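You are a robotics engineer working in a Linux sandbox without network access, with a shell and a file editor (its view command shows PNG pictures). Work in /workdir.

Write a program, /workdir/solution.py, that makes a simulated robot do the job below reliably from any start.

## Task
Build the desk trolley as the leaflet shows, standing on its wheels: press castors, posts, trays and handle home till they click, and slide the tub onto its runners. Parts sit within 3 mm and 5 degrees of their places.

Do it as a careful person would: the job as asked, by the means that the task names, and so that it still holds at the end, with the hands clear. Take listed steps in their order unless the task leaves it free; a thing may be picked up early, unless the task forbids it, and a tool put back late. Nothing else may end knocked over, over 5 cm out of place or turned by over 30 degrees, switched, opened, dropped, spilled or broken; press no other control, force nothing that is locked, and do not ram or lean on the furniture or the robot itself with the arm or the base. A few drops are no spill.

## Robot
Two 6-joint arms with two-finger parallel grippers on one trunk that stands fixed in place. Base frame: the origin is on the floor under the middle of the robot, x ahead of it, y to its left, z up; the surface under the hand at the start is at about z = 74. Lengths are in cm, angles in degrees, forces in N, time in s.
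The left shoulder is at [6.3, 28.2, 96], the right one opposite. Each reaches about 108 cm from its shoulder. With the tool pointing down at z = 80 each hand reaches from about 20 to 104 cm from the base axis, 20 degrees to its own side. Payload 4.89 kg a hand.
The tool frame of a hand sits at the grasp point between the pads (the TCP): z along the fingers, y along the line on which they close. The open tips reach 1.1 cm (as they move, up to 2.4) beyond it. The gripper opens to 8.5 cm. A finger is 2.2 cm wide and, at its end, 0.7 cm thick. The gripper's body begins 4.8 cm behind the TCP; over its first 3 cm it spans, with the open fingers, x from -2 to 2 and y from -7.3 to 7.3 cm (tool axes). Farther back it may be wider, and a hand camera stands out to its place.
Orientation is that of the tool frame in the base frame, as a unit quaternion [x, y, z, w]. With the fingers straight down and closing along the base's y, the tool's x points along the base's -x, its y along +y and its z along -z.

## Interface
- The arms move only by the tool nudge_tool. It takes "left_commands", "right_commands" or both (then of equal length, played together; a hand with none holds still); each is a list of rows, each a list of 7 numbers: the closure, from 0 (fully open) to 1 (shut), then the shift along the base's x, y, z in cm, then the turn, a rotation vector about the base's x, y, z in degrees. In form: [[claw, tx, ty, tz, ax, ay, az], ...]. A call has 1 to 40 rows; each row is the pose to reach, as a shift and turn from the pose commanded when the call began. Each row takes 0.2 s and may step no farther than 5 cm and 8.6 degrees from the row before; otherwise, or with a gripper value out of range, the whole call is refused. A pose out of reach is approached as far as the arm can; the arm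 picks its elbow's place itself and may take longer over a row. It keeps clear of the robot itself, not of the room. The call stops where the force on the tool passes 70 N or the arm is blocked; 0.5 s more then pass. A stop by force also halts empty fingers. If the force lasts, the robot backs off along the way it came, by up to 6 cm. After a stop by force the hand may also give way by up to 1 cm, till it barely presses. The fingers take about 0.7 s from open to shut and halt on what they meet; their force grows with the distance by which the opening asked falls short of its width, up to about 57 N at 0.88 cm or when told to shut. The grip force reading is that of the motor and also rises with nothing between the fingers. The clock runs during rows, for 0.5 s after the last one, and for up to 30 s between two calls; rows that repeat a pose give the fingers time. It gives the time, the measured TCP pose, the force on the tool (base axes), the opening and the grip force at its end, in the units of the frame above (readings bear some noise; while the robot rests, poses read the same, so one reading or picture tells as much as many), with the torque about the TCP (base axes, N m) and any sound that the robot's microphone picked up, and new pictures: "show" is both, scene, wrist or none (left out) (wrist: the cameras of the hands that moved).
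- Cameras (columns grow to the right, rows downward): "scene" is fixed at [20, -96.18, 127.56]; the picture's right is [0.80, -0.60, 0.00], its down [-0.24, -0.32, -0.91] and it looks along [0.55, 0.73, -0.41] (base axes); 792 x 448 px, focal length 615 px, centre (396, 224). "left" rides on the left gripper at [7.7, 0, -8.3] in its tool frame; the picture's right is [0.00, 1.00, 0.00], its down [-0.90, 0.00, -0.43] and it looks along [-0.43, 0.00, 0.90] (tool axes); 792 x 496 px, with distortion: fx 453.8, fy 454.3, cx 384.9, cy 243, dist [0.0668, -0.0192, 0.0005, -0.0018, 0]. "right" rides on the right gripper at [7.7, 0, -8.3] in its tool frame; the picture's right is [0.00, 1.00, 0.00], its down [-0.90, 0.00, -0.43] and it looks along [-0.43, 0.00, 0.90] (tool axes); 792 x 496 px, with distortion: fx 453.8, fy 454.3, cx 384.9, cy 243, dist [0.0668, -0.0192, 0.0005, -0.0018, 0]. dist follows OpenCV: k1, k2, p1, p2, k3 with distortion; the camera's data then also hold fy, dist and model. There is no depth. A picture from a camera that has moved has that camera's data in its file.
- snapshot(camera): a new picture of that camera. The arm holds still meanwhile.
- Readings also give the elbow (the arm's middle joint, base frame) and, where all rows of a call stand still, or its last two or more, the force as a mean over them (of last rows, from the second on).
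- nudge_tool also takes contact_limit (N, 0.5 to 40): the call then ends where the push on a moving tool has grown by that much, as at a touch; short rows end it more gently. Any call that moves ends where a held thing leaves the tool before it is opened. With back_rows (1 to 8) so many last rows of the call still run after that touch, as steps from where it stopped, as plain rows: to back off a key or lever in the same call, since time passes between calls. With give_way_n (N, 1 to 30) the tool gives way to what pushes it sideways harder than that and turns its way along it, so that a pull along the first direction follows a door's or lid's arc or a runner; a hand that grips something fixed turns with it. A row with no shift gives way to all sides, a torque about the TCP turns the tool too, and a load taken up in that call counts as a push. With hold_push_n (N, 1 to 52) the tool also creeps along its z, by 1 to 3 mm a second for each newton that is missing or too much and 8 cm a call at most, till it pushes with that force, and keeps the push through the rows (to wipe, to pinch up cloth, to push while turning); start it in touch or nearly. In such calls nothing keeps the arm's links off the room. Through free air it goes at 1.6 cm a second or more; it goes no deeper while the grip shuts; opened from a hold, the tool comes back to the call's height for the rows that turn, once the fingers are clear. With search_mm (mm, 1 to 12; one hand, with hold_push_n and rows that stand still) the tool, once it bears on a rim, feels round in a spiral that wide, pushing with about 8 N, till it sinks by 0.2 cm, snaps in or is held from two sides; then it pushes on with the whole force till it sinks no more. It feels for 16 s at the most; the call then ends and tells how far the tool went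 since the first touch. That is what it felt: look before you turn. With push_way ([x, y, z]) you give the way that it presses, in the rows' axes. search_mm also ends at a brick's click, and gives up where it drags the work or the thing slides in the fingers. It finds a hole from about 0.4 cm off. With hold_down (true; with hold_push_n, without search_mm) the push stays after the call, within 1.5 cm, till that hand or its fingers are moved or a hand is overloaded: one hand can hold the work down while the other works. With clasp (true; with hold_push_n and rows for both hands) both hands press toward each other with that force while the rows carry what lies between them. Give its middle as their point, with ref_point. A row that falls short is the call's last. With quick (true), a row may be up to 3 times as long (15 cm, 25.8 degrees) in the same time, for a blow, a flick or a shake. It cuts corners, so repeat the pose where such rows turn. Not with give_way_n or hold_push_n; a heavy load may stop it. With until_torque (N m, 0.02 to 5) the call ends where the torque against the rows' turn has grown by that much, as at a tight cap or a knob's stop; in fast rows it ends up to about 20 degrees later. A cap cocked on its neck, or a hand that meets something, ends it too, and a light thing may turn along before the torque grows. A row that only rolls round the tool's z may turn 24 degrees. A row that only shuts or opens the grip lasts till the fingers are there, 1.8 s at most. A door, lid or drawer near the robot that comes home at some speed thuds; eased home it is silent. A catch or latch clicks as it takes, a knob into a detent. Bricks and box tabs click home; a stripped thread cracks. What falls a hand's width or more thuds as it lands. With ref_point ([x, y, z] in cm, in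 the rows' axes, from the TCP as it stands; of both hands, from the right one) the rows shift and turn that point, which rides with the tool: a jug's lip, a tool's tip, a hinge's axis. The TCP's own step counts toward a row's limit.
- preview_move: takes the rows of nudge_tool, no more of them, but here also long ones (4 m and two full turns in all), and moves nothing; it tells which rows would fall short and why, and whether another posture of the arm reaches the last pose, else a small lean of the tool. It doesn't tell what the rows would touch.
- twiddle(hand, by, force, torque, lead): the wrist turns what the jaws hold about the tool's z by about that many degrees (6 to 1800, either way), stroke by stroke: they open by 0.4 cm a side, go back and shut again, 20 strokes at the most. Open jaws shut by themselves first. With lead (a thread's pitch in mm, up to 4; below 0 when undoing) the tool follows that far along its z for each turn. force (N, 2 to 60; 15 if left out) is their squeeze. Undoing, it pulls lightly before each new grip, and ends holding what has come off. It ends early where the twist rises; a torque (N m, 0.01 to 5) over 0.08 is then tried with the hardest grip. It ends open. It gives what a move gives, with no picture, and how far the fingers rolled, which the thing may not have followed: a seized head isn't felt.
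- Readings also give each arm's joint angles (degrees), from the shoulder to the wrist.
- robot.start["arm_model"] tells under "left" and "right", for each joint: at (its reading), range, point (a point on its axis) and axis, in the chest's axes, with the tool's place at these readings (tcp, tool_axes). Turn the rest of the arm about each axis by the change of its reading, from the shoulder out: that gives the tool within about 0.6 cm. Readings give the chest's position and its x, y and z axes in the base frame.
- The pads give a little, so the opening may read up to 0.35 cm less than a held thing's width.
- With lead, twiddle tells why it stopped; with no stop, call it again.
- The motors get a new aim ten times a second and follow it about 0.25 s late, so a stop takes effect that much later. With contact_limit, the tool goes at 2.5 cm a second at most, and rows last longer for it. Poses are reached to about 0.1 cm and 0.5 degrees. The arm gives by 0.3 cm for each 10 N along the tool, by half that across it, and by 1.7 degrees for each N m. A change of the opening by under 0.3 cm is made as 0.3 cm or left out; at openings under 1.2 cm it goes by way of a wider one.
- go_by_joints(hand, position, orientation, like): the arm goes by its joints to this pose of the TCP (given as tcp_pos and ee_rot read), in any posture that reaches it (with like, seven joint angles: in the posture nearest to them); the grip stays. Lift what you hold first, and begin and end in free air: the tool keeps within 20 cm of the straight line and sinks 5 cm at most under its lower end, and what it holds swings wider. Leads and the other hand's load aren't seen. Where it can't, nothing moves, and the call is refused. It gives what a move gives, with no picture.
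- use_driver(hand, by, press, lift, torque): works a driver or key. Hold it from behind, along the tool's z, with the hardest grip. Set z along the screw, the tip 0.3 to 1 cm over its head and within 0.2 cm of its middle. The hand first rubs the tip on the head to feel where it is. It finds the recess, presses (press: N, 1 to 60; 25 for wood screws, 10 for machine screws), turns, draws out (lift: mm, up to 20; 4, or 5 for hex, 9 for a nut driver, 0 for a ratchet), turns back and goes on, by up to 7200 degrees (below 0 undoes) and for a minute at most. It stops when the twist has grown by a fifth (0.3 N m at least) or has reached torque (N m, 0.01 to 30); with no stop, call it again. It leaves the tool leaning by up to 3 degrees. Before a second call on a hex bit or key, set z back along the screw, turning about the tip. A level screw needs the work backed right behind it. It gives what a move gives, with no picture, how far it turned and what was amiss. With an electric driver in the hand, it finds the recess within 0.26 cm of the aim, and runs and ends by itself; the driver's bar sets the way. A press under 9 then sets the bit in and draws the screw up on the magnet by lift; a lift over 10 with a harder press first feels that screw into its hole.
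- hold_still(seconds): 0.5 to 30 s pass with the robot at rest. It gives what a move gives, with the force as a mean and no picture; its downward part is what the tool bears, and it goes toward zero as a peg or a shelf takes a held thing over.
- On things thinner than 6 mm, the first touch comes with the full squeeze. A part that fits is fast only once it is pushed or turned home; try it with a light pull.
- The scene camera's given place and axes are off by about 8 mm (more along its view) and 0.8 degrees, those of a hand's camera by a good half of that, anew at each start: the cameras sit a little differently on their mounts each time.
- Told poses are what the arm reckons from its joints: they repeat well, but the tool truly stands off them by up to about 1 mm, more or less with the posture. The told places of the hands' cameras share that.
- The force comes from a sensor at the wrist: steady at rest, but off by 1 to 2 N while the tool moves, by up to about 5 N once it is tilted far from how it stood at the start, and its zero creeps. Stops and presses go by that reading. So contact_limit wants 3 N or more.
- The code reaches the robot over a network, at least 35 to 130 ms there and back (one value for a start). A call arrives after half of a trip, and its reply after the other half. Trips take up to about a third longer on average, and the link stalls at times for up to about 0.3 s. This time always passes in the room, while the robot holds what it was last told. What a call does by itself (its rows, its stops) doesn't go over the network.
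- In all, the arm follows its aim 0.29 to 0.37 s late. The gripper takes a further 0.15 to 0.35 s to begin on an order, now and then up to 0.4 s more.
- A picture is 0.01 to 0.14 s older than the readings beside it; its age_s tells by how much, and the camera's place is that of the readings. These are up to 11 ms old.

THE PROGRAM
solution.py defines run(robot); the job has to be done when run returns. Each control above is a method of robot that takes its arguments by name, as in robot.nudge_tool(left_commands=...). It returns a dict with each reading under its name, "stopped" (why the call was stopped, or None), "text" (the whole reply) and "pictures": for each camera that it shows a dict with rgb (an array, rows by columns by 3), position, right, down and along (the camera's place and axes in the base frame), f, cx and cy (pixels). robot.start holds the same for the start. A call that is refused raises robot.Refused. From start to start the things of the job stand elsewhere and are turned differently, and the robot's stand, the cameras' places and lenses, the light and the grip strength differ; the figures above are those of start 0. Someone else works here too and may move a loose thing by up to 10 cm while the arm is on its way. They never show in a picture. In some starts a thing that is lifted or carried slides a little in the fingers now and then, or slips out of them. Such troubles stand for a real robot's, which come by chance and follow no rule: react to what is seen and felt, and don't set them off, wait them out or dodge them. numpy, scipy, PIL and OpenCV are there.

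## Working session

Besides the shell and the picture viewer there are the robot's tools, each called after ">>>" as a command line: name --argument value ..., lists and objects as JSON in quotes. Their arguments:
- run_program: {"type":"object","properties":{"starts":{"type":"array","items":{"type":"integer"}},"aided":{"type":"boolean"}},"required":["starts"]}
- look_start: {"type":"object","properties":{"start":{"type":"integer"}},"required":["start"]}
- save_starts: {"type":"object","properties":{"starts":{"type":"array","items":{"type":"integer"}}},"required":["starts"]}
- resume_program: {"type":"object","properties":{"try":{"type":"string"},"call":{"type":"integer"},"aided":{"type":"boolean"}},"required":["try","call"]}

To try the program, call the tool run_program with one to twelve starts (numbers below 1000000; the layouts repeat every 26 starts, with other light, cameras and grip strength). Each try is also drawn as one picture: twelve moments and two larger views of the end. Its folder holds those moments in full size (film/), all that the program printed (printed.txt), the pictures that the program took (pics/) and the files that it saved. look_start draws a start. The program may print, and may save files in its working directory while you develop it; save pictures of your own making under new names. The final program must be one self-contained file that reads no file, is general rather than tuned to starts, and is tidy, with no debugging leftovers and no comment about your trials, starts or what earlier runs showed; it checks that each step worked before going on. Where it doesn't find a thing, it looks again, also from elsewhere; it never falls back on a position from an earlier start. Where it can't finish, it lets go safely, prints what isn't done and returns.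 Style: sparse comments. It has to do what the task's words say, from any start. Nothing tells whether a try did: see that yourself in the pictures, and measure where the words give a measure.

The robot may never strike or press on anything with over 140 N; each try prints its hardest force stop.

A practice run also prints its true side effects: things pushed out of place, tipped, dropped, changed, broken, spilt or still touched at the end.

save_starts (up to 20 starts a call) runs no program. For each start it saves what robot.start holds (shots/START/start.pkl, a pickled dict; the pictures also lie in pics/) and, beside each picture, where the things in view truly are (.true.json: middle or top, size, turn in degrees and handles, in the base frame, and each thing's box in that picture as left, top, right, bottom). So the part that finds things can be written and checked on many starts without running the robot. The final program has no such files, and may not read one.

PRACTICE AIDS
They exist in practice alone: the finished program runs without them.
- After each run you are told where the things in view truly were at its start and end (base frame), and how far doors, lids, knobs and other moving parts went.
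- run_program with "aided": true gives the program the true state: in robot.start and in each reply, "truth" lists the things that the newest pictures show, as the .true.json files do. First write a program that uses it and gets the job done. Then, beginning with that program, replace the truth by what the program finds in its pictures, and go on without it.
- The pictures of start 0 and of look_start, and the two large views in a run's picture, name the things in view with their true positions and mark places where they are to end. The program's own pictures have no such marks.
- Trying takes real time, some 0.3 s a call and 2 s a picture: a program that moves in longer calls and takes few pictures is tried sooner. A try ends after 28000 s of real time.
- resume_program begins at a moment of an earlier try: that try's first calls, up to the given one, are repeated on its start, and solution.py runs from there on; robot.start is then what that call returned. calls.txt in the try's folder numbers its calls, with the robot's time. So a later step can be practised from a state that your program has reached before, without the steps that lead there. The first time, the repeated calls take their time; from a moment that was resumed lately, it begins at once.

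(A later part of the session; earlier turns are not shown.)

```bash
cd /workdir && cat src/d_vision.py src/e_parts.py
```

```text
# ---------------------------------------------------------------- pictures

OTHER, BLUE, CREAM, WOOD, BLACK, GREY, HIDDEN = range(7)


class Camera:
    """What is known of one hand camera: its error on the mount, and its colour cast."""

    def __init__(self):
        self.error = np.eye(4)
        self.cast = None


def told_pose(picture):
    U, _, Vt = np.linalg.svd(np.column_stack([picture[k] for k in ("right", "down", "along")]))
    return pose(U @ Vt, picture["position"])


class View:
    """One picture, with what hides parts of it as (shape, pose) pairs."""

    def __init__(self, picture, camera, screens=()):
        self.camera, self.screens = camera, list(screens)
        self.told = told_pose(picture)
        self.f = np.array([picture["f"], picture.get("fy", picture["f"])])
        self.centre = np.array([picture["cx"], picture["cy"]])
        self.dist = np.array(picture.get("dist", np.zeros(5)), float)
        rgb = np.asarray(picture["rgb"], np.float32)
        self.size = np.array(rgb.shape[1::-1])
        self.image = cv2.GaussianBlur(rgb, (0, 0), 0.7)
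        self.label = self._classify(cv2.GaussianBlur(rgb, (0, 0), 1.0))
        self._masks, self._shown = {}, (None, None)

    def _classify(self, rgb):
        r, g, b = np.moveaxis(np.log(rgb + 4), 2, 0)
        warm, green, light = r - b, g - (r + b) / 2, rgb.mean(2)
        table = (warm < -0.35) & (np.abs(green) < 0.18) & (light > 35)
        if table.mean() > 0.08:
            self.camera.cast = np.median(warm[table]) + 0.63, np.median(green[table]) - 0.04
        cast = self.camera.cast or (0.0, 0.0)
        warm, green = warm - cast[0], green - cast[1]
        level = np.median(light[table]) if table.mean() > 0.08 else np.percentile(light, 60)
        label = np.full(light.shape, OTHER, np.uint8)
        plain = np.abs(green - 0.05) < 0.2
        label[plain & (np.abs(warm) < 0.33)] = GREY
        label[plain & (warm < -0.3)] = BLUE
        label[(warm > 0.1) & (warm < 0.62) & (green > 0.19 * warm) & (green < 0.3)] = CREAM
        label[(warm > 0.42) & (green <= 0.19 * warm) & (green > -0.1)] = WOOD
        label[(light < 0.62 * level) & (np.abs(warm + 0.02) < 0.26) & (np.abs(green) < 0.11)] = BLACK
        return label

    @property
    def T(self):
        return self.told @ self.camera.error

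    @property
    def eye(self):
        return self.T[:3, 3]

    def mask(self, colours):
        if colours not in self._masks:
            self._masks[colours] = cv2.GaussianBlur(np.isin(self.label, colours).astype(np.float32), (0, 0), 1.2)
        return self._masks[colours]

    def project(self, P):
        back = inv(self.T).astype(P.dtype)
        x, y, depth = back[:3, :3] @ P.T + back[:3, 3:]
        depth = np.maximum(depth, 1e-3)
        x, y = (x / depth).clip(-1.5, 1.5), (y / depth).clip(-1.5, 1.5)
        r2 = x * x + y * y
        (k1, k2, p1, p2, k3), (fx, fy), (cx, cy) = self.dist.tolist(), self.f.tolist(), self.centre.tolist()
        near = np.minimum(r2, 1.6)
        gain = 1 + near * (k1 + near * (k2 + near * k3)) + 2 * p1 * y + 2 * p2 * x
        return np.column_stack([(x * gain + p2 * r2) * fx + cx, (y * gain + p1 * r2) * fy + cy])

    def rays(self, uv):
        K = np.array([[self.f[0], 0, self.centre[0]], [0, self.f[1], self.centre[1]], [0, 0, 1]])
        xy = cv2.undistortPoints(np.array(uv, float).reshape(-1, 1, 2), K, self.dist).reshape(-1, 2)
        return np.column_stack([xy, np.ones(len(xy))]) @ self.T[:3, :3].T

    def on_plane(self, uv, z):
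        d = self.rays(uv)
        return self.eye + d * ((z - self.eye[2]) / d[:, 2:])

    def within(self, uv, margin=3):
        u, v = uv.T
        return (u > margin) & (v > margin) & (u < self.size[0] - 1 - margin) & (v < self.size[1] - 1 - margin)

    def shown(self):
        """The labels, with the hands blanked out."""
        if self._shown[0] is not self.camera.error:
            w, h = self.size // 8
            ends = self.eye + 70 * self.rays(np.mgrid[:h, :w][::-1].reshape(2, -1).T * 8 + 3.5)
            hidden = np.zeros(len(ends), bool)
            for shape, T in self.screens:
                hidden |= shape.hides(apply(inv(T), self.eye), apply(inv(T), ends), 0.3)
            hidden = np.kron(hidden.reshape(h, w), np.ones((8, 8), bool))
            label = self.label.copy()
            label[:8 * h, :8 * w][hidden] = HIDDEN
            self._shown = self.camera.error, label
        return self._shown[1]

    def sees(self, P, others=()):
        seen = self.within(self.project(P))
        for shape, T in self.screens + list(others):
            back = inv(T)
            seen[seen] = ~shape.hides(apply(back, self.eye), apply(back, P[seen]))
        return seen


def sample(image, uv):
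    shape = uv.shape[:-1]
    uv = uv.reshape(-1, 2).astype(np.float32)
    uv = np.concatenate([uv, np.zeros((-len(uv) % 1000 or 1000 * (len(uv) == 0), 2), np.float32)])
    out = cv2.remap(image, uv.reshape(-1, 1000, 2), None, cv2.INTER_LINEAR, borderMode=cv2.BORDER_REPLICATE)
    return out.reshape(len(uv), -1)[:int(np.prod(shape))].reshape(shape + image.shape[2:])


def match_edges(view, shape, T, reach, colours=None, others=()):
    """Pairs the shape's edges with the picture's. With colours, only its outline against that mask."""
    eye = apply(inv(T), view.eye)
    P, along, weight = shape.edges(eye, max(0.12, np.linalg.norm(eye) / 90))
    seen = view.sees(apply(T, P), others)
    P, along, weight = P[seen], along[seen], weight[seen]
    side = unit(np.cross(along, P - eye))
    if colours:
        near = [shape.hides(eye, eye + 3 * (P + 0.12 * k * side - eye)) for k in (-1, 1)]
        side = side * np.where(near[0], 1, -1)[:, None]
        P, along, side, weight = (k[near[0] != near[1]] for k in (P, along, side, np.ones(len(P))))
    W = apply(T, P)
    uv = view.project(W)
    tangent = unit(view.project(apply(T, P + 0.01 * along)) - uv)
    normal = tangent[:, ::-1] * (1, -1)
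    normal *= np.where(((view.project(apply(T, P + 0.01 * side)) - uv) * normal).sum(1) < 0, -1, 1)[:, None]
    s = np.arange(-reach - 1.5, reach + 1.75, 0.5)
    spots = uv[:, None] + s[:, None] * normal[:, None]
    image = view.mask(colours) if colours else view.image
    profile = sum(sample(image, spots + k * tangent[:, None]) for k in (-1.3, 0, 1.3)) / 3
    slope = profile[:, :-4] - profile[:, 4:]
    if colours:
        slope = slope / 0.2
    else:
        slope = np.linalg.norm(slope, axis=2) / (4 + 0.03 * profile[:, 2:-2].mean(2))
    s = s[3:-3]
    before, peak, after = slope[:, :-2], slope[:, 1:-1], slope[:, 2:]
    score = np.where((peak >= before) & (peak > after) & (peak > 1), np.sqrt(np.clip(peak, 0, 8)), 0)
    best = (score * np.exp(-0.7 * (s / reach) ** 2)).argmax(1)
    pick = np.arange(len(P)), best
    found = score[pick] > 0
    offset = s[best] + 0.25 * (after - before)[pick] / np.maximum((2 * peak - before - after)[pick], 1e-6)
    strength = np.where(found, np.clip(peak[pick] / 3, 0, 1), 0)
    return P, normal, (uv * normal).sum(1) + np.where(found, offset, 0), weight, strength


class Fit:
    """A shape whose pose is sought. spread holds its leeway: shifts (cm), then turns (degrees), in axes."""

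    def __init__(self, shape, T, spread, colours=(CREAM,), axes=None, pivot=(0, 0, 0)):
        self.shape, self.T, self.colours, self.pivot = shape, T.copy(), colours, np.array(pivot, float)
        axes = np.eye(3) if axes is None else axes
        scale = np.concatenate([spread[:3], np.radians(spread[3:])])
        self.basis = np.kron(np.eye(2), axes) * scale
        self.gone = np.zeros(6)
        self.score, self.count, self.error = 0.0, 0, np.full(6, np.inf)

    def step(self, x):
        move = self.basis @ x
        self.T = shifted(swung(self.T, cv2.Rodrigues(move[3:])[0], apply(self.T, self.pivot)), move[:3])
        self.gone += x


COARSE = ((16, True), (10, True), (6, True), (4, False), (3, False), (2, False), (2, False))
NEAR = COARSE[1:]
FINE = COARSE[3:]


def adjust(views, fits, plan=COARSE, cameras=(), others=()):
    """Moves the fits, and the given cameras on their mounts, till the edges agree with the views."""
    bodies = list(fits) + list(cameras)
    n = 6 * len(bodies)
    for reach, outline in plan:
        pairs = []
        for view in views:
            for k, fit in enumerate(fits):
                if view in getattr(fit, "views", views):
                    rest = list(others) + [(f.shape, f.T) for f in fits if f is not fit and view in getattr(f, "views", views)]
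                    pairs.append((view, k) + match_edges(view, fit.shape, fit.T, reach,
                                                         fit.colours if outline else None, rest))
        for sweep in range(3):
            H = np.eye(n)
            g = -np.concatenate([b.gone for b in bodies])
            tally = np.zeros((len(fits), 2))
            for view, k, P, normal, target, weight, strength in pairs:
                fit, R = fits[k], view.T[:3, :3]
                W = apply(fit.T, P)
                miss = target - (view.project(W) * normal).sum(1)
                Q = (W - view.eye) @ R
                dQ = normal * view.f / Q[:, 2:]
                dQ = np.column_stack([dQ, -(dQ * Q[:, :2]).sum(1) / Q[:, 2]])
                dW = dQ @ R.T
                J = np.zeros((len(P), n))
                J[:, 6 * k:6 * k + 6] = np.hstack([dW, np.cross(W - apply(fit.T, fit.pivot), dW)]) @ fit.basis
                for j, mount in enumerate(cameras, len(fits)):
                    if mount.camera is view.camera:
                        J[:, 6 * j:6 * j + 6] = -np.hstack([dQ, np.cross(Q, dQ)]) @ mount.basis
                width = max(0.7, reach * 0.4 / (1 + 0.5 * sweep))
                w = weight * strength / (1 + (miss / width) ** 2) ** 2 / (2.0 * width) ** 2
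                H += J.T @ (J * w[:, None])
                g += J.T @ (w * miss)
                tally[k] += (weight * (strength > 0) * np.exp(-(miss / 1.5) ** 2)).sum(), weight.sum()
            x = np.linalg.solve(H, g)
            for j, body in enumerate(bodies):
                body.step(x[6 * j:6 * j + 6])
    spread = np.linalg.inv(H)
    for k, fit in enumerate(fits):
        fit.score, fit.count = tally[k, 0] / (tally[k, 1] + 5), tally[k, 0]
        fit.error = np.sqrt(np.diag(fit.basis @ spread[6 * k:6 * k + 6, 6 * k:6 * k + 6] @ fit.basis.T))
    return fits[0]


class Mount:
    """A camera's place on its mount, as something to adjust."""

    def __init__(self, camera, shifts=(0.6, 0.6, 1.0), degrees=0.7):
        self.camera = camera
        self.basis = np.diag([*shifts] + [np.radians(degrees)] * 3)
        self.gone = np.zeros(6)

    def step(self, x):
        move = self.basis @ x
        self.camera.error = self.camera.error @ pose(cv2.Rodrigues(move[3:])[0], move[:3])
        self.gone += x



def unpinned(views):
    """Mounts that let each view shift a little by itself, so that it tells only how things stand to each other."""
    for view in views:
        view.camera = copy.copy(view.camera)
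    return [Mount(view.camera, (0.2, 0.2, 0.2), 0.2) for view in views]
# ---------------------------------------------------------------- the parts

CORNERS = np.array([(9.2, 5.7, 0), (9.2, -5.7, 0), (-9.2, -5.7, 0), (-9.2, 5.7, 0)])
WALL_X, WALL_Y, WALL, RIM, FLOOR = 10.34, 6.85, 0.64, 2.6, 0.55
STUB, RUNNER = 1.32, 1.1
STEM, WHEEL, WHEEL_WIDTH = 1.1, 1.425, 2.68
AXLE = np.array([0.885, 0, 2.34])
POST, SPIGOT, TIER = 8.55, 1.15, 10.11
WHEELS_HIGH = STUB + AXLE[2] + WHEEL
BAR = np.array([2.37, 0, 4.71])
TUB_RIM, TUB_WALL, TUB_HANGS, TUB_SAG = 3.6, 5.82, 0.55, 3.0


def tray_shape(kind):
    """A tray, open side up, from the middle of its underside."""
    s = Shape().box((0.3 - WALL_X, 0.3 - WALL_Y, 0.03), (WALL_X - 0.3, WALL_Y - 0.3, FLOOR), 0)
    for k in (-1, 1):
        for out, far, along in ((k * X, WALL_X, 4.15 * Y), (k * Y, WALL_Y, 7.65 * X)):
            foot, top = far * out, (RIM - 0.03) * Z
            s.box(foot + 0.03 * (Z - out) - 1.08 * along, foot - (WALL - 0.03) * out + top - 0.03 * Z + 1.08 * along, 0)
            for edge, inward in ((foot, Z - out), (foot + top, -Z - out), (foot + top - WALL * out, out - Z)):
                s.rounded(edge - along, edge + along, inward, 0.12)
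            s.line(foot - WALL * out + FLOOR * Z - along, foot - WALL * out + FLOOR * Z + along, 0.2)
        if kind == "top":
            s.box((k * 7.1, -6.2, 0), (k * 6.8, 6.2, -RUNNER), 0.5)
            s.box((k * 6.8, -6.2, -0.8), (k * 5.98, 6.2, -RUNNER), 0.5)
    for c in CORNERS:
        s.rod(c, c + RIM * Z, 1.43, caps=(0, 0)).ring(c, Z, 1.42).ring(c + RIM * Z, Z, 1.41)
        if kind != "top" or c[0] > 0:
            s.ring(c + RIM * Z, Z, 0.8, 3)
        if kind == "base":
            s.rod(c, c - STUB * Z, 0.82, caps=(0.3, 1)).ring(c - STUB * Z, Z, 0.384, 3)
        else:
            s.ring(c, Z, 1.0, 2)
    return s


@functools.cache
def castor_shape():
    """From the seat of its collar, with the stem toward -z."""
    s = Shape().rod(-STEM * Z, 0 * Z, 0.38, caps=(1, 0)).rod(0 * Z, 0.34 * Z, 0.735)
    s.rod(0.34 * Z, 1.3 * Z, 0.69, caps=(0, 0), r_end=0.6)
    s.rod(AXLE - 1.33 * Y, AXLE + 1.33 * Y, WHEEL, caps=(1.5, 1.5))
    s.rod((0.92, -1.32, 2.22), (0.92, 1.32, 2.22), 1.52, caps=(0.3, 0.3))
    return s.ring(AXLE - 1.33 * Y, Y, 0.956, 2).ring(AXLE + 1.33 * Y, Y, 0.956, 2)


@functools.cache
def post_shape():
    """From its shoulder, with the spigot toward -z."""
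    s = Shape().rod(0 * Z, POST * Z, 1.01, caps=(1, 0)).rod(-SPIGOT * Z, 0 * Z, 0.8, caps=(1, 0))
    return s.ring(POST * Z, Z, 0.98).ring(POST * Z, Z, 0.8, 2)


def about_axle(degrees):
    return swung(np.eye(4), turn(Y, degrees), AXLE)


LEG = np.array([(0, 5.7, 1.1), (0, 5.7, 2.19), (1.41, 5.7, 3.99), (2.13, 5.26, 4.53), (2.37, 4.44, 4.71)])


@functools.cache
def handle_shape():
    """From between the seats of its collars, with the pegs toward -z, leaning toward +x."""
    s = Shape().rod(LEG[-1], LEG[-1] @ MIRROR, 0.8, caps=(0, 0))
    for leg in (LEG, LEG @ MIRROR):
        seat = leg[0] * (1, 1, 0)
        s.rod(seat, leg[0], 1.02, caps=(1, 0.5)).rod(seat - 1.13 * Z, seat, 0.8, caps=(1, 0))
        for a, b in zip(leg, leg[1:]):
            s.rod(a, b, 0.8, caps=(0, 0))
    return s


@functools.cache
def tub_shape():
    """From the middle of its underside; the flanges toward +-x ride on the runners."""
    s, under = Shape().box((-5.5, -5.4, 0.03), (5.5, 5.4, 0.85), 0), TUB_RIM - 0.22
    for k in (-1, 1):
        s.box((k * 6.61, -6.2, under), (k * 5.69, 6.2, TUB_RIM), 0).box((-6.61, k * 6.2, under), (6.61, k * 5.67, TUB_RIM), 0)
        s.box((k * 5.88, -4.7, 0.4), (k * 5.6, 4.7, under), 0).box((-4.8, k * 5.8, 0.4), (4.8, k * 5.55, under), 0)
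        for x, y, z in ((6.61, 6.2, TUB_RIM), (6.61, 6.2, under), (5.69, 5.67, TUB_RIM)):
            s.line((k * x, -y, z), (k * x, y, z)).line((-x, k * y, z), (x, k * y, z))
        s.rounded(k * 5.9 * X - 4.7 * Y, k * 5.9 * X + 4.7 * Y, Z - k * X, 0.4, 0)
        s.rounded(k * TUB_WALL * Y - 4.8 * X, k * TUB_WALL * Y + 4.8 * X, Z - k * Y, 0.4, 0)
        for corner in np.array([(4.8 * k, -4.72, 0), (4.8 * k, 4.72, 0)]):
            s.rod(corner + 0.4 * Z, corner + 3 * Z, 1.1, caps=(0, 0))
            s.box(corner - 1.15 * np.sign(corner) + 0.3 * Z, corner + 0.72 * np.sign(corner) + 3.05 * Z, 0)
    return s


def fingertip(width):
    """How far the tips reach beyond the TCP at this opening."""
    return 2.35 - 5.7 * (1 - np.sqrt(1 - (max(width / 2 - 0.55, 0) / 5.7) ** 2))


@functools.cache
def hand_shape(width, camera=True):
    s, tip, gap = Shape(), fingertip(width), width / 2
    for k in (-1, 1):
        s.box((-1.1, k * gap, tip - 3.75), (1.1, k * (gap + 0.7), tip))
        s.box((-0.7, k * (gap + 0.5), tip - 3.75), (0.7, k * (gap + 1.35), tip - 0.6))
        s.box((-1.4, k * (gap + 0.1), tip - 5.6), (1.4, k * (gap + 2.8), tip - 3.7))
        s.rod((0, k * (gap + 2.0), tip - 4.8), (0, k * (4.9 + 0.08 * width), -7.2 - 0.25 * width), 1.2)
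        s.rod((0, k * (gap + 0.9), tip - 5.0), (0, k * 1.3, -8), 1.1)
    s.box((-2, -4.2, -10.5), (2, 4.2, -4.9)).rod(-22 * Z, -10 * Z, 4.0).box((-5.4, -1.7, -12), (-2.9, 1.7, -8.2))
    if camera:
        s.box((6.0, -1.9, -11.7), (10.1, 1.9, -7.8)).rod((3.5, 0, -12.3), (7.5, 0, -10.3), 0.9)
    return s


@functools.cache
def filling(shape, least):
    return shape.balls(least)


class Thing:
    def __init__(self, name, shape, T=None, colours=(CREAM,)):
        self.name, self.T, self.colours = name, T, colours
        self.reshape(shape)

    def reshape(self, shape):
        self.shape, self.bounds = shape, shape.bounds()
        self.crate = Shape().box(*self.bounds, 0)

    @property
    def balls(self):
        return filling(self.shape, 0.5)

    @property
    def core(self):
        return filling(self.shape, 0.8)[:, :3]

    @property
    def body(self):
        return self.shape, self.T

    @property
    def middle(self):
        return apply(self.T, (self.bounds[0] + self.bounds[1]) / 2)

    def corners(self, grow=0.0):
        return apply(self.T, list(itertools.product(*zip(self.bounds[0] - grow, self.bounds[1] + grow))))

    def fit(self, spread, **more):
        return Fit(self.shape, self.T, spread, self.colours, **more)

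    def distance(self, P, within=np.inf):
        """Signed distances; those beyond within are only bounded from below."""
        P = apply(inv(self.T), P)
        d = np.maximum(self.bounds[0] - P, P - self.bounds[1]).max(-1)
        near = d < within
        if near.any():
            d[near] = self.shape.distance(P[near])
        return d
```

```bash
cd /workdir && cat src/g_find.py src/h_look.py
```

```text
# ---------------------------------------------------------------- finding things

CELL = 0.4
TRUSTED = 0.4
PLAN = np.moveaxis(np.mgrid[44:128:CELL, -88:66:CELL], 0, -1)


def cells(P):
    return np.clip(np.rint((P[..., :2] - PLAN[0, 0]) / CELL), 0, np.array(PLAN.shape[:2]) - 1).astype(np.int32)


def share(views, P, colours, ignore=(), known=()):
    """For each point: in how many views it has one of the colours, and in how many it can be judged."""
    points = P.reshape(-1, 3).astype(np.float32)
    hits, seen = np.zeros((2, len(points)), np.float32)
    among = lambda kinds: np.isin(np.arange(HIDDEN + 1), kinds)
    for view in views:
        uv = view.project(points)
        inside = np.nonzero(view.within(uv))[0]
        u, v = np.rint(uv[inside]).astype(int).T
        label = view.shown()[v, u]
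        for thing in known:
            outline = view.project(thing.corners(0.2))
            lo, hi = outline.min(0), outline.max(0)
            k = np.nonzero(among(thing.colours)[label] & (u > lo[0]) & (u < hi[0]) & (v > lo[1]) & (v < hi[1]))[0]
            if len(k):
                eye, Q = apply(inv(thing.T), view.eye), apply(inv(thing.T), points[inside[k]])
                depth = np.where(among(colours)[label[k]], 3, 1)[:, None]
                label[k[thing.crate.hides(eye, eye + depth * (Q - eye), 0.2)]] = HIDDEN
        hits[inside] += among(colours)[label]
        seen[inside] += ~among((HIDDEN, *ignore))[label]
    return hits.reshape(P.shape[:-1]), seen.reshape(P.shape[:-1])


def level(height):
    return np.dstack([PLAN, np.full(PLAN.shape[:2], TABLE + height)])


def solidity(views, P, colours, ignore=(), known=()):
    hits, seen = share(views, P, colours, ignore, known)
    return (hits / (seen + 0.4)) ** 2


def open_table(table, leaflet):
    """The cells of the plan where a loose part can be."""
    x, y = np.moveaxis(PLAN, 2, 0)
    free = (x > table.edge - 2) & (y > table.sides[0] + 1) & (y < table.sides[1] - 1) & (x < min(table.edge + 55, 114))
    depth, side, _ = np.moveaxis(apply(inv(leaflet.T), level(1)), 2, 0)
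    return free & ((depth < -0.5) | (np.abs(side) > leaflet.bounds[1][1]))


def disc(radius):
    n = int(radius / CELL)
    kernel = (np.hypot(*np.mgrid[-n:n + 1, -n:n + 1]) * CELL <= radius).astype(np.float32)
    return kernel / kernel.sum()


def peaks(values, least, spacing, most):
    values, found = values.copy(), []
    while len(found) < most and values.max() > least:
        found.append(PLAN[np.unravel_index(values.argmax(), values.shape)])
        values[np.linalg.norm(PLAN - found[-1], axis=2) < spacing] = 0
    return found


def beyond(size, yaw):
    """For the cells round a turned rectangle: how far outside it they lie."""
    n = int((np.hypot(*size) / 2 + 2.5) / CELL)
    grid = np.moveaxis(np.mgrid[-n:n + 1, -n:n + 1], 0, -1) * CELL
    return (np.abs(grid @ turn(Z, yaw)[:2, :2]) - np.array(size) / 2).max(2)


def find_rectangles(views, size, height, colours, most, known=(), ignore=(BLACK,)):
    """Poses on the table at which a rectangle of that colour stands out from what is around it."""
    hits, seen = share(views, level(height), colours, ignore, known)
    grey = share(views, level(height), (GREY,), known=known)[0]
    inside, around = (2 * hits - seen) / (seen + 0.1), (seen - 2 * (hits + grey)) / (seen + 0.1)
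    yaws, scores = np.arange(0, 180, 5), []
    for yaw in yaws:
        out = beyond(size, yaw)
        kernels = [k.astype(np.float32) / k.sum() for k in ((out < 0) & (out > -3.5), (out > 0.3) & (out < 2))]
        scores.append(cv2.filter2D(inside, -1, kernels[0]) + cv2.filter2D(around, -1, kernels[1]))
    best, way = np.max(scores, 0), np.argmax(scores, 0)
    return [flat(*xy, TABLE, yaws[way[tuple(cells(xy))]]) for xy in peaks(best, 0.75, min(size), most)]


@functools.lru_cache(4096)
def depth_along(shape, up):
    return shape.bounds(across(up).T)[0][2]


def lowest(shape, R):
    return depth_along(shape, tuple(R[2].round(3)))


def resting(shape, T, height=0.0):
    return pose(T[:3, :3], (*T[:2, 3], TABLE + height - lowest(shape, T[:3, :3])))


def best_views(views, thing, most, others=()):
    """The views that show most of the thing, and largest."""
    P = apply(thing.T, thing.core)
    worth = [view.sees(P, others).mean() ** 2 / np.linalg.norm(view.eye - thing.middle) for view in views]
    return [views[k] for k in np.argsort(worth)[::-1][:most] if worth[k] > 0.1 * max(worth)]


def best_fit(views, thing, poses, spread, others=(), most=3):
    """Fits the thing from each of the poses, and gives the fit that agrees best with the views."""
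    thing = Thing(thing.name, thing.shape, poses[0], thing.colours)
    views = best_views(views, thing, most, others)
    pivot = (thing.bounds[0] + thing.bounds[1]) / 2
    fits = [Fit(thing.shape, T, spread, thing.colours, pivot=pivot) for T in poses]
    return max((adjust(views, [fit], COARSE, others=others) for fit in fits if views), key=lambda fit: fit.score,
               default=fits[0])


def bodies(things, but=None):
    """What may hide a thing from a camera."""
    return [thing.body for thing in things if thing is not but and thing.name not in ("table", "leaflet")]


def presence(views, thing, others=()):
    """The share of the thing that has its colour in the views."""
    P = apply(thing.T, thing.core)
    hits = seen = 0
    for view in views:
        u, v = np.rint(view.project(P[view.sees(P, others)])).astype(int).T
        hits, seen = hits + np.isin(view.label[v, u], thing.colours).sum(), seen + len(u)
    return hits / (seen + 0.5)


def confirm(views, thing, spread, others=(), plan=COARSE):
    """Fits the thing from where it is thought to be; tells whether it is there."""
    views, before = best_views(views, thing, 4, others), thing.T
    if views:
        fit_from = lambda T, plan: adjust(views, [Fit(thing.shape, T, spread, thing.colours, pivot=np.mean(thing.bounds, 0))],
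                                          plan, others=others)
        fit = fit_from(before, plan)
        if 0.2 < fit.score < 0.68:
            fit = max([fit] + [fit_from(shifted(fit.T, 0.3 * way), FINE) for way in (X, Y, -X, -Y)], key=lambda fit: fit.score)
        thing.T = fit.T
        if fit.score > TRUSTED and presence(views, thing, others) > 0.65:
            return True
    thing.T = before
    return False


def search(views, thing, points, xy, radius, rotations, heights, most, known):
    """Resting poses near xy that put the thing's points where the views have its colour."""
    size, middle = 0.3, points.mean(0)
    half = radius + np.linalg.norm(points - middle, axis=1).max() + 2 * size
    corner = np.array([xy[0] - half, xy[1] - half, TABLE])
    turned = (points - middle) @ rotations.transpose(0, 2, 1)
    lift = np.array([-lowest(thing.shape, R) + R[2] @ middle for R in rotations])
    turned[:, :, 2] += lift[:, None]
    count = np.ceil(np.array([2 * half, 2 * half, turned[:, :, 2].max() + max(heights)]) / size).astype(int) + 2
    voxels = corner + size * np.moveaxis(np.indices(count), 0, -1)
    views = sorted(views, key=lambda view: -view.sees(voxels[::9, ::9, 4].reshape(-1, 3)).mean())[:7]
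    solid = gaussian_filter(solidity(views, voxels, thing.colours, (), known), 0.8).ravel()
    steps = np.arange(-int(radius / size), int(radius / size) + 1, 1 + (radius > 2))
    shifts = np.array(list(itertools.product(steps, steps, np.rint(np.array(heights) / size).astype(int))))
    strides = np.array([count[1] * count[2], count[2], 1])
    found = []
    for R, up, cells in zip(rotations, lift, np.rint((turned + (half, half, 0)) / size).astype(int) @ strides):
        scores = solid[cells + (shifts @ strides)[:, None]].sum(1)
        found.append((scores.max(), pose(R, (*xy, TABLE + up) + size * shifts[scores.argmax()] - R @ middle)))
    chosen = []
    for _, T in sorted(found, key=lambda pair: -pair[0])[:150]:
        if len(chosen) < most and all(apart(T, other)[1] > 28 for other in chosen):
            chosen.append(T)
    return chosen


LYING = [0.6, 0.6, 0.02, 0.05, 0.05, 4]
UPRIGHT = [0.4, 0.4, 0.02, 0.05, 0.05, 0.01]
LOOSE = [0.6, 0.6, 0.4, 8, 8, 8]
UPSIDE_DOWN = pose(turn(X, 180))


def find_table(views):
    """The table top as far as it is blue, and the leaflet that stands on it."""
    hits, seen = share(views, level(0), (BLUE,), (BLACK,))
    blue = cv2.morphologyEx((hits > 0.6 * seen).astype(np.uint8), cv2.MORPH_OPEN, np.ones((5, 5), np.uint8)) > 0
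    if blue.sum() * CELL ** 2 < 1000:
        raise Trouble("the table is not in view")
    edge = np.median(PLAN[blue.argmax(0), 0, 0][blue.any(0)]) - CELL / 2
    right, left = np.percentile(PLAN[blue][:, 1], (0.3, 99.7))
    table = Thing("table", Shape().box((edge, right - 60, TABLE - 8), (edge + 90, left + 60, TABLE), 0), np.eye(4), ())
    table.edge, table.sides = edge, (right, left)
    covered = (hits <= 0.15 * seen).astype(np.float32)
    inside = (PLAN[..., 0] > edge + 20) & (PLAN[..., 1] > right + 20) & (PLAN[..., 1] < left - 20)
    feet = [(PLAN[-1, 0, 0], 0.0, 0.0)]
    for yaw in range(-24, 25, 2):
        kernel = (beyond((12, 40), yaw) < 0).astype(np.float32)
        full = cv2.filter2D(covered, -1, kernel / kernel.sum(), borderType=cv2.BORDER_REPLICATE)
        spots = PLAN[inside & (full > 0.985)]
        if len(spots):
            feet.append((*spots[spots[:, 0] < spots[:, 0].min() + 0.5].mean(0), yaw))
    x, y, yaw = min(feet)
    T = flat(x, y, TABLE, yaw) @ pose(turn(Y, 28), -6 * X)
    return [table, Thing("leaflet", Shape().box((0, -23, -1), (14, 23, 33), 0), T, (GREY, CREAM, BLACK))]


def tray_poses(tray, T):
    ends = [T, T @ flat(0, 0, 0, 180)][:1 + (tray.name == "top")]
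    return [resting(tray.shape, T @ side) for T in ends for side in (UPSIDE_DOWN, np.eye(4))[:1 + (tray.name != "base")]]


def find_trays(views, trays, known=(), spread=LYING, most_views=3):
    """Gives each tray the outline that it fits best."""
    spots = find_rectangles(views, (20.9, 13.9), 2.2, (CREAM,), len(trays) + 1, known)
    others = bodies(known)
    fits = [[best_fit(views, tray, tray_poses(tray, T), spread, others, most_views) for T in spots] for tray in trays]
    for choice in sorted(itertools.permutations(range(len(spots)), len(trays)),
                         key=lambda choice: -sum(row[k].score for row, k in zip(fits, choice)))[:1]:
        return [row[k] for row, k in zip(fits, choice)]
    return []


def find_tub(views, tub, known):
    fits = [best_fit(views, tub, [resting(tub.shape, T @ flat(0, 0, 0, yaw) @ side) for yaw in (0, 90)
                                  for side in (np.eye(4), UPSIDE_DOWN)], LYING, bodies(known))
            for T in find_rectangles(views, (12.6, 12.6), 3.5, (CREAM,), 2, known)]
    return max(fits, key=lambda fit: fit.score, default=None)


BLOCKS = ((20.0, 10.4, 1.8), (11.5, 11.1, 1.6), (15.5, 5.0, 1.8))


def find_block(views, size, known):
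    """One of the wooden holders that the small parts came in, as a list."""
    x, y, z = size
    for T in find_rectangles(views, (x, y), z, (WOOD,), 1, known, (BLACK, CREAM)):
        block = Thing("holder", Shape().box((-x / 2, -y / 2, 0), (x / 2, y / 2, z)), T, (WOOD,))
        block.T = best_fit(views, block, [T, T @ flat(0, 0, 0, 90)][:1 + (x < 1.3 * y)], LYING, bodies(known), 5).T
        block.size = size
        return [block]
    return []


def find_racked_posts(views, rack, known):
    holes = [apply(rack.T, (x, y, BLOCKS[0][2])) for x in (-7.5, -2.5, 2.5, 7.5) for y in (-2.7, 2.7)]
    posts = [Thing("post", post_shape(), pose(None, hole)) for hole in holes]
    posts = [post for post in posts if presence(views, post, bodies(known)) > 0.6]
    return [post for post in posts if confirm(views, post, UPRIGHT, bodies(known + posts, post))]


def spun(axes, step):
    return np.array([turn(Z, yaw) @ R for yaw in range(0, 360, step) for R in axes])


HALF_HANDLE = np.array([(0, 5.7, -0.7), (0, 5.7, 0.2), *LEG, (2.37, 2.8, 4.71), (2.37, 0.9, 4.71)])
SEARCHES = {
    "handle": (np.vstack([HALF_HANDLE, HALF_HANDLE @ MIRROR]),
               spun([turn(X, roll) @ turn(Y, tilt) for tilt in range(-135, 91, 15) for roll in (-14, 0, 14)], 10)),
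    "post": (np.arange(-0.7, 8.3, 0.8)[:, None] * Z, spun([turn(Y, tilt) for tilt in (0, 70, 90, 110)], 10)),
    "castor": (np.array([AXLE + side * Y + turn(Y, a) @ (1.2 * X) for side in (-1.1, 1.1) for a in range(0, 360, 45)]
                        + [z * Z for z in (-0.9, -0.6, -0.3, 0, 0.3, 0.7)] * 2),
               spun([turn(Y, 52.3), turn(Y, -85)] + [turn(X, tilt) for tilt in (-90, -66, 66, 90)], 15))}


def fit_loose(views, thing, xy, radius, known):
    """The pose of a small part that lies near xy, on the table or on something low."""
    points, rotations = SEARCHES[thing.name]
    poses = search(views, thing, points, xy, radius, rotations, (0, 0.9, 1.7, 2.6), 5, known)
    return best_fit(views, thing, poses, LOOSE, bodies(known), 4)


def find_slender(views, thing, known, free):
    """The handle, or a post that lies about."""
    solid = free * np.maximum.reduce([solidity(views, level(z), (CREAM,), (), known) for z in (0.9, 2.2, 3.6, 6.3)])
    fits = []
    for xy in peaks(cv2.filter2D((solid > 0.4) * solid, -1, disc(6)), 0.015, 8, 3):
        fits.append(fit_loose(views, thing, xy, 3.6, known))
        if fits[-1].score > 0.55:
            break
    return max(fits, key=lambda fit: fit.score, default=None)


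def find_castors(views, known, free, most):
    solid = [solidity(views, level(z), (BLACK,), (GREY,), known) for z in (1.6, 3.3, 4.3)]
    solid = free * np.maximum.reduce([cv2.filter2D(k, -1, disc(1.3)) for k in solid])
    found = []
    for xy in peaks(solid, 0.2, 2.6, most + 3):
        if len(found) < most and all(math.dist(xy, apply(other.T, AXLE)[:2]) > 2.2 for other in found):
            castor = Thing("castor", castor_shape(), colours=(BLACK, GREY))
            fit = fit_loose(views, castor, xy, 1.3, known)
            castor.T = fit.T
            if fit.score > 0.4 and all(math.dist(apply(fit.T, AXLE), apply(other.T, AXLE)) > 2.3 for other in found):
                found.append(castor)
    return found
# ---------------------------------------------------------------- taking stock

KIT = {"castor": 4, "post": 8, "shelf": 1, "top": 1, "handle": 1, "tub": 1}
SHAPES = {"castor": castor_shape(), "post": post_shape(), "shelf": tray_shape("shelf"), "top": tray_shape("top"),
          "handle": handle_shape(), "tub": tub_shape()}
SWIVEL = Shape().rod(0 * Z, (WHEELS_HIGH - STUB - 0.1) * Z, 2.4, 0, (0, 0))
STANDING = [0.5, 0.5, 0.08, 0.1, 0.1, 2]


def new_part(name, T=None):
    return Thing(name, SHAPES[name], T, (BLACK, GREY) if name == "castor" else (CREAM,))


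class Looker(Mover):
    """Keeps track of the loose parts, and of the trolley, whose axes are those of its base."""

    def __init__(self, robot):
        super().__init__(robot)
        self.trolley = Thing("base", tray_shape("base"))
        self.wanted = dict(KIT)
        self.table = self.leaflet = None
        self.holders, self.wheel_seats = [], []

    def parts(self, *names):
        return [thing for thing in self.things if thing.name in (names or KIT)]

    @property
    def upright(self):
        return self.trolley.T[2, 2] > 0

    def levelled(self, T):
        """The trolley's pose as it must be on the table: on its wheels, or on its rim."""
        level = flat(*T[:2, 3], TABLE + WHEELS_HIGH, heading(T[:3, 0]))
        return level if T[2, 2] > 0 else shifted(level, (RIM - WHEELS_HIGH) * Z) @ UPSIDE_DOWN

    def sweep(self, scatter=0.0):
        """Pictures of the whole table from above."""
        views = []
        for arm, ys in ((self.right, (-8, -32, -56)), (self.left, (-6, 14, 34))):
            self.park(self.other(arm))
            self.spread(arm, OPEN)
            for x, y, pitch in [(70, y, 4) for y in ys] + [(97, y, 24) for y in ys[::-1]]:
                point = (x, y, TABLE) + scatter * self.random.uniform(-1, 1, 3)
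                poses = [self.drawn_in(arm, sighting(point, distance, 0.5 * arm.bearing(point), pitch))
                         for distance in (44, 49, 54)]
                free = self.clearance(arm, poses) > 1.5
                if free.any():
                    self.travel(arm, poses[int(free.argmax())])
                    views.append(self.look(arm))
        return views

    def circle(self, arm, point):
        """Pictures of one spot from many sides, with the hand rolled both ways."""
        views = []
        for distance, yaw, pitch, roll in ((30, 0, 15, 0), (29, 0, 20, 85), (27, 40, 42, 0), (23, 0, 40, 0),
                                           (27, -40, 42, 0), (29, 0, 20, -85), (25, 0, 0, 0)):
            poses = [sighting(point, distance + back, arm.bearing(point) + yaw, pitch + more, roll)
                     for back in (0, 4, 8) for more in (0, 8, 16, 24)]
            free = self.clearance(arm, poses) > 1.5
            if free.any():
                self.travel(arm, poses[int(free.argmax())])
                views.append(self.look(arm))
        return views

    def calibrate(self):
        """Finds how the hand cameras sit on their mounts, from pictures of the trays."""
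        room = Thing("room", Shape().box((45, -95, 60), (130, 70, 86), 0).box((90, -50, 60), (130, 35, 90), 0)
                     .box((96, -50, 60), (130, 35, 102), 0), np.eye(4))
        self.things = [room]
        trays = [self.trolley, new_part("shelf"), new_part("top")]
        for scatter in (0, 4, 4):
            wide = self.sweep(scatter)
            found = find_trays(wide, trays, (), [0.6, 0.6, 0.8, 0.05, 0.05, 4], 1)
            if found:
                break
        else:
            raise Trouble("the three trays are not in view")
        for tray, fit in zip(trays, found):
            tray.T = resting(tray.shape, fit.T)
        room.reshape(Shape().box((45, -95, 60), (130, 70, 85), 0))
        self.things = [room, find_table(wide)[1]]
        close = []
        for arm in (self.left, self.right):
            self.park(self.other(arm))
            close += self.circle(arm, self.trolley.middle)
        self.align_cameras(trays, wide, close)
        self.table, self.leaflet = find_table(wide)
        self.things = [self.table, self.leaflet, self.trolley]
        self.take_stock(wide + close)

    def align_cameras(self, trays, wide, close):
        mounts = [Mount(arm.camera) for arm in self.arms]
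        fits = [tray.fit([1, 1, 0.02, 0.05, 0.05, 3]) for tray in trays]
        for fit, tray in zip(fits, trays):
            fit.views = wide + close if tray is self.trolley else best_views(wide, tray, 4)
        adjust(wide + close, fits, ((30, True), (22, True)) + COARSE + FINE[2:], mounts)
        for fit, tray in zip(fits, trays):
            tray.T = fit.T
        if fits[0].score < TRUSTED:
            raise Trouble("the cameras don't agree on the base")

    def find_trolley(self, views):
        trolley = self.trolley
        trolley.T = self.levelled(trolley.T)
        others = bodies(self.things, trolley)
        if confirm(views, trolley, STANDING, others):
            return
        tiers = 2 - self.wanted["shelf"] - self.wanted["top"]
        sides = [np.eye(4)] * (not self.wanted["castor"]) + [UPSIDE_DOWN] * (self.wanted["post"] == KIT["post"])
        fits = []
        for side in sides:
            height = self.levelled(side)[2, 3] - TABLE + (2.2 + TIER * tiers) * (side[2, 2] > 0)
            for T in find_rectangles(views, (20.9, 13.9), height, (CREAM,), 3, self.parts("shelf", "top", "tub")):
                poses = [self.levelled(T @ flat(0, 0, 0, yaw) @ side) for yaw in (0, 180)]
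                poses.sort(key=lambda T: apart(T, trolley.T)[1])
                fits.append(best_fit(views, trolley, poses[:1 + (tiers == 2)], LYING, others))
        fits = [fit for fit in fits if fit.score > TRUSTED]
        if not fits:
            raise Trouble("the trolley is not in view")
        trolley.T = max(fits, key=lambda fit: fit.score - apart(fit.T, trolley.T)[0] / 100).T

    def take_stock(self, views):
        """Checks the things that are known against the views, and seeks the parts that are missing."""
        for thing in self.holders + self.parts():
            if not confirm(views, thing, LYING, bodies(self.things, thing)):
                self.things.remove(thing)
        self.holders = [thing for thing in self.holders if thing in self.things]
        self.find_trolley(views)
        missing = lambda name: self.wanted[name] - len(self.parts(name))
        known = lambda: self.things[1:]
        trays = [new_part(name) for name in ("shelf", "top") if missing(name)]
        for tray, fit in zip(trays, find_trays(views, trays, known()) if trays else ()):
            self.note(tray.name, fit)
        if missing("tub"):
            self.note("tub", find_tub(views, new_part("tub"), known()))
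        for size in BLOCKS:
            if all(holder.size != size for holder in self.holders):
                found = find_block(views, size, known())
                self.holders += found
                self.things += found
                if found and size == BLOCKS[0]:
                    self.things += find_racked_posts(views, found[0], known())[:max(missing("post"), 0)]
        free = open_table(self.table, self.leaflet)
        for name in ("handle", "post"):
            while missing(name) > 0 and self.note(name, find_slender(views, new_part(name), known(), free)):
                pass
        if missing("castor") > 0:
            wheels = [Thing("wheel", SWIVEL, self.trolley.T @ seat, (BLACK, GREY)) for seat in self.wheel_seats]
            self.things += find_castors(views, known() + wheels, free, missing("castor"))

    def note(self, name, fit):
        if fit and fit.score > TRUSTED:
            self.things.append(new_part(name, fit.T))
            return True

    def watch(self, arm, P, but=None, eyes=(), pitches=(38, 52, 64, 75), distances=(23, 29, 36)):
        """A picture with the points in sight, taken from another side than the eyes."""
        centre = P.mean(0)
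        poses = np.array([sighting(centre, distance, arm.bearing(centre) + yaw, pitch)
                          for distance in distances for pitch in pitches for yaw in range(-105, 106, 15)])
        lenses = (poses @ LENS)[:, :3, 3]
        cost = arm.strain(poses) + np.linalg.norm(lenses - centre, axis=1) / 20
        cost += np.linalg.norm(poses[:, :3, 3] - arm.T[:3, 3], axis=1) / 80
        for eye in eyes:
            cost += 1.5 * (unit(lenses - centre) @ unit(eye - centre)) ** 2
        other = self.other(arm)
        things = self.around(arm, [] if other.grasp else [other])
        screens = [(inv(thing.T), thing) for thing in things if thing is not but and thing is not self.table]
        queue = [(cost[k], False, k) for k in np.nonzero(np.isfinite(cost))[0]]
        heapq.heapify(queue)
        tries = 0
        while queue and tries < 6:
            value, judged, k = heapq.heappop(queue)
            if not judged:
                hidden = np.zeros(len(P), bool)
                for back, thing in screens:
                    eye, Q = apply(back, lenses[k]), apply(back, P)
                    if thing.crate.hides(eye, Q).any():
                        hidden |= thing.shape.hides(eye, Q)
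                heapq.heappush(queue, (value + 3 * hidden.mean(), True, k))
            elif self.clearance(arm, poses[[k]], things, care=4)[0] > 3:
                tries += 1
                if self.route(arm, poses[k], things)[0]:
                    self.travel(arm, poses[k])
                    return self.look(arm)
        raise Trouble("there is no free place to look from")

    def nearer(self, thing):
        return min(self.arms, key=lambda arm: math.dist(arm.shoulder, thing.middle))

    def inspect(self, thing):
        """Finds from close by how a small part lies."""
        if thing.name not in SEARCHES or thing.name == "post" and thing.T[2, 2] > 0.99:
            return
        arm, views = self.nearer(thing), []
        for pitches in ((10, 25, 40), (45, 58), (45, 58)):
            views.append(self.watch(arm, apply(thing.T, thing.core), thing, [view.eye for view in views], pitches,
                                    (19, 24, 31) if thing.name == "castor" else (23, 29, 36)))
        rest = [other for other in self.things[1:] if other is not thing]
        if thing.name != "castor" and confirm(views, thing, LOOSE, bodies(rest)):
            return
        fit = fit_loose(views, thing, thing.middle[:2], 1.5, rest)
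        thing.T = fit.T
        if not confirm(views, thing, LOOSE, bodies(rest), FINE):
            raise Trouble(f"the {thing.name} is not where it was")

    def locate_trolley(self, arm):
        self.trolley.T = self.levelled(self.trolley.T)
        corners = apply(self.trolley.T, CORNERS)
        view = self.watch(arm, corners, self.trolley, pitches=(15, 28, 40), distances=(29, 34, 40))
        if not confirm([view], self.trolley, STANDING, bodies(self.things, self.trolley)):
            raise Trouble("the trolley is not where it was")
```

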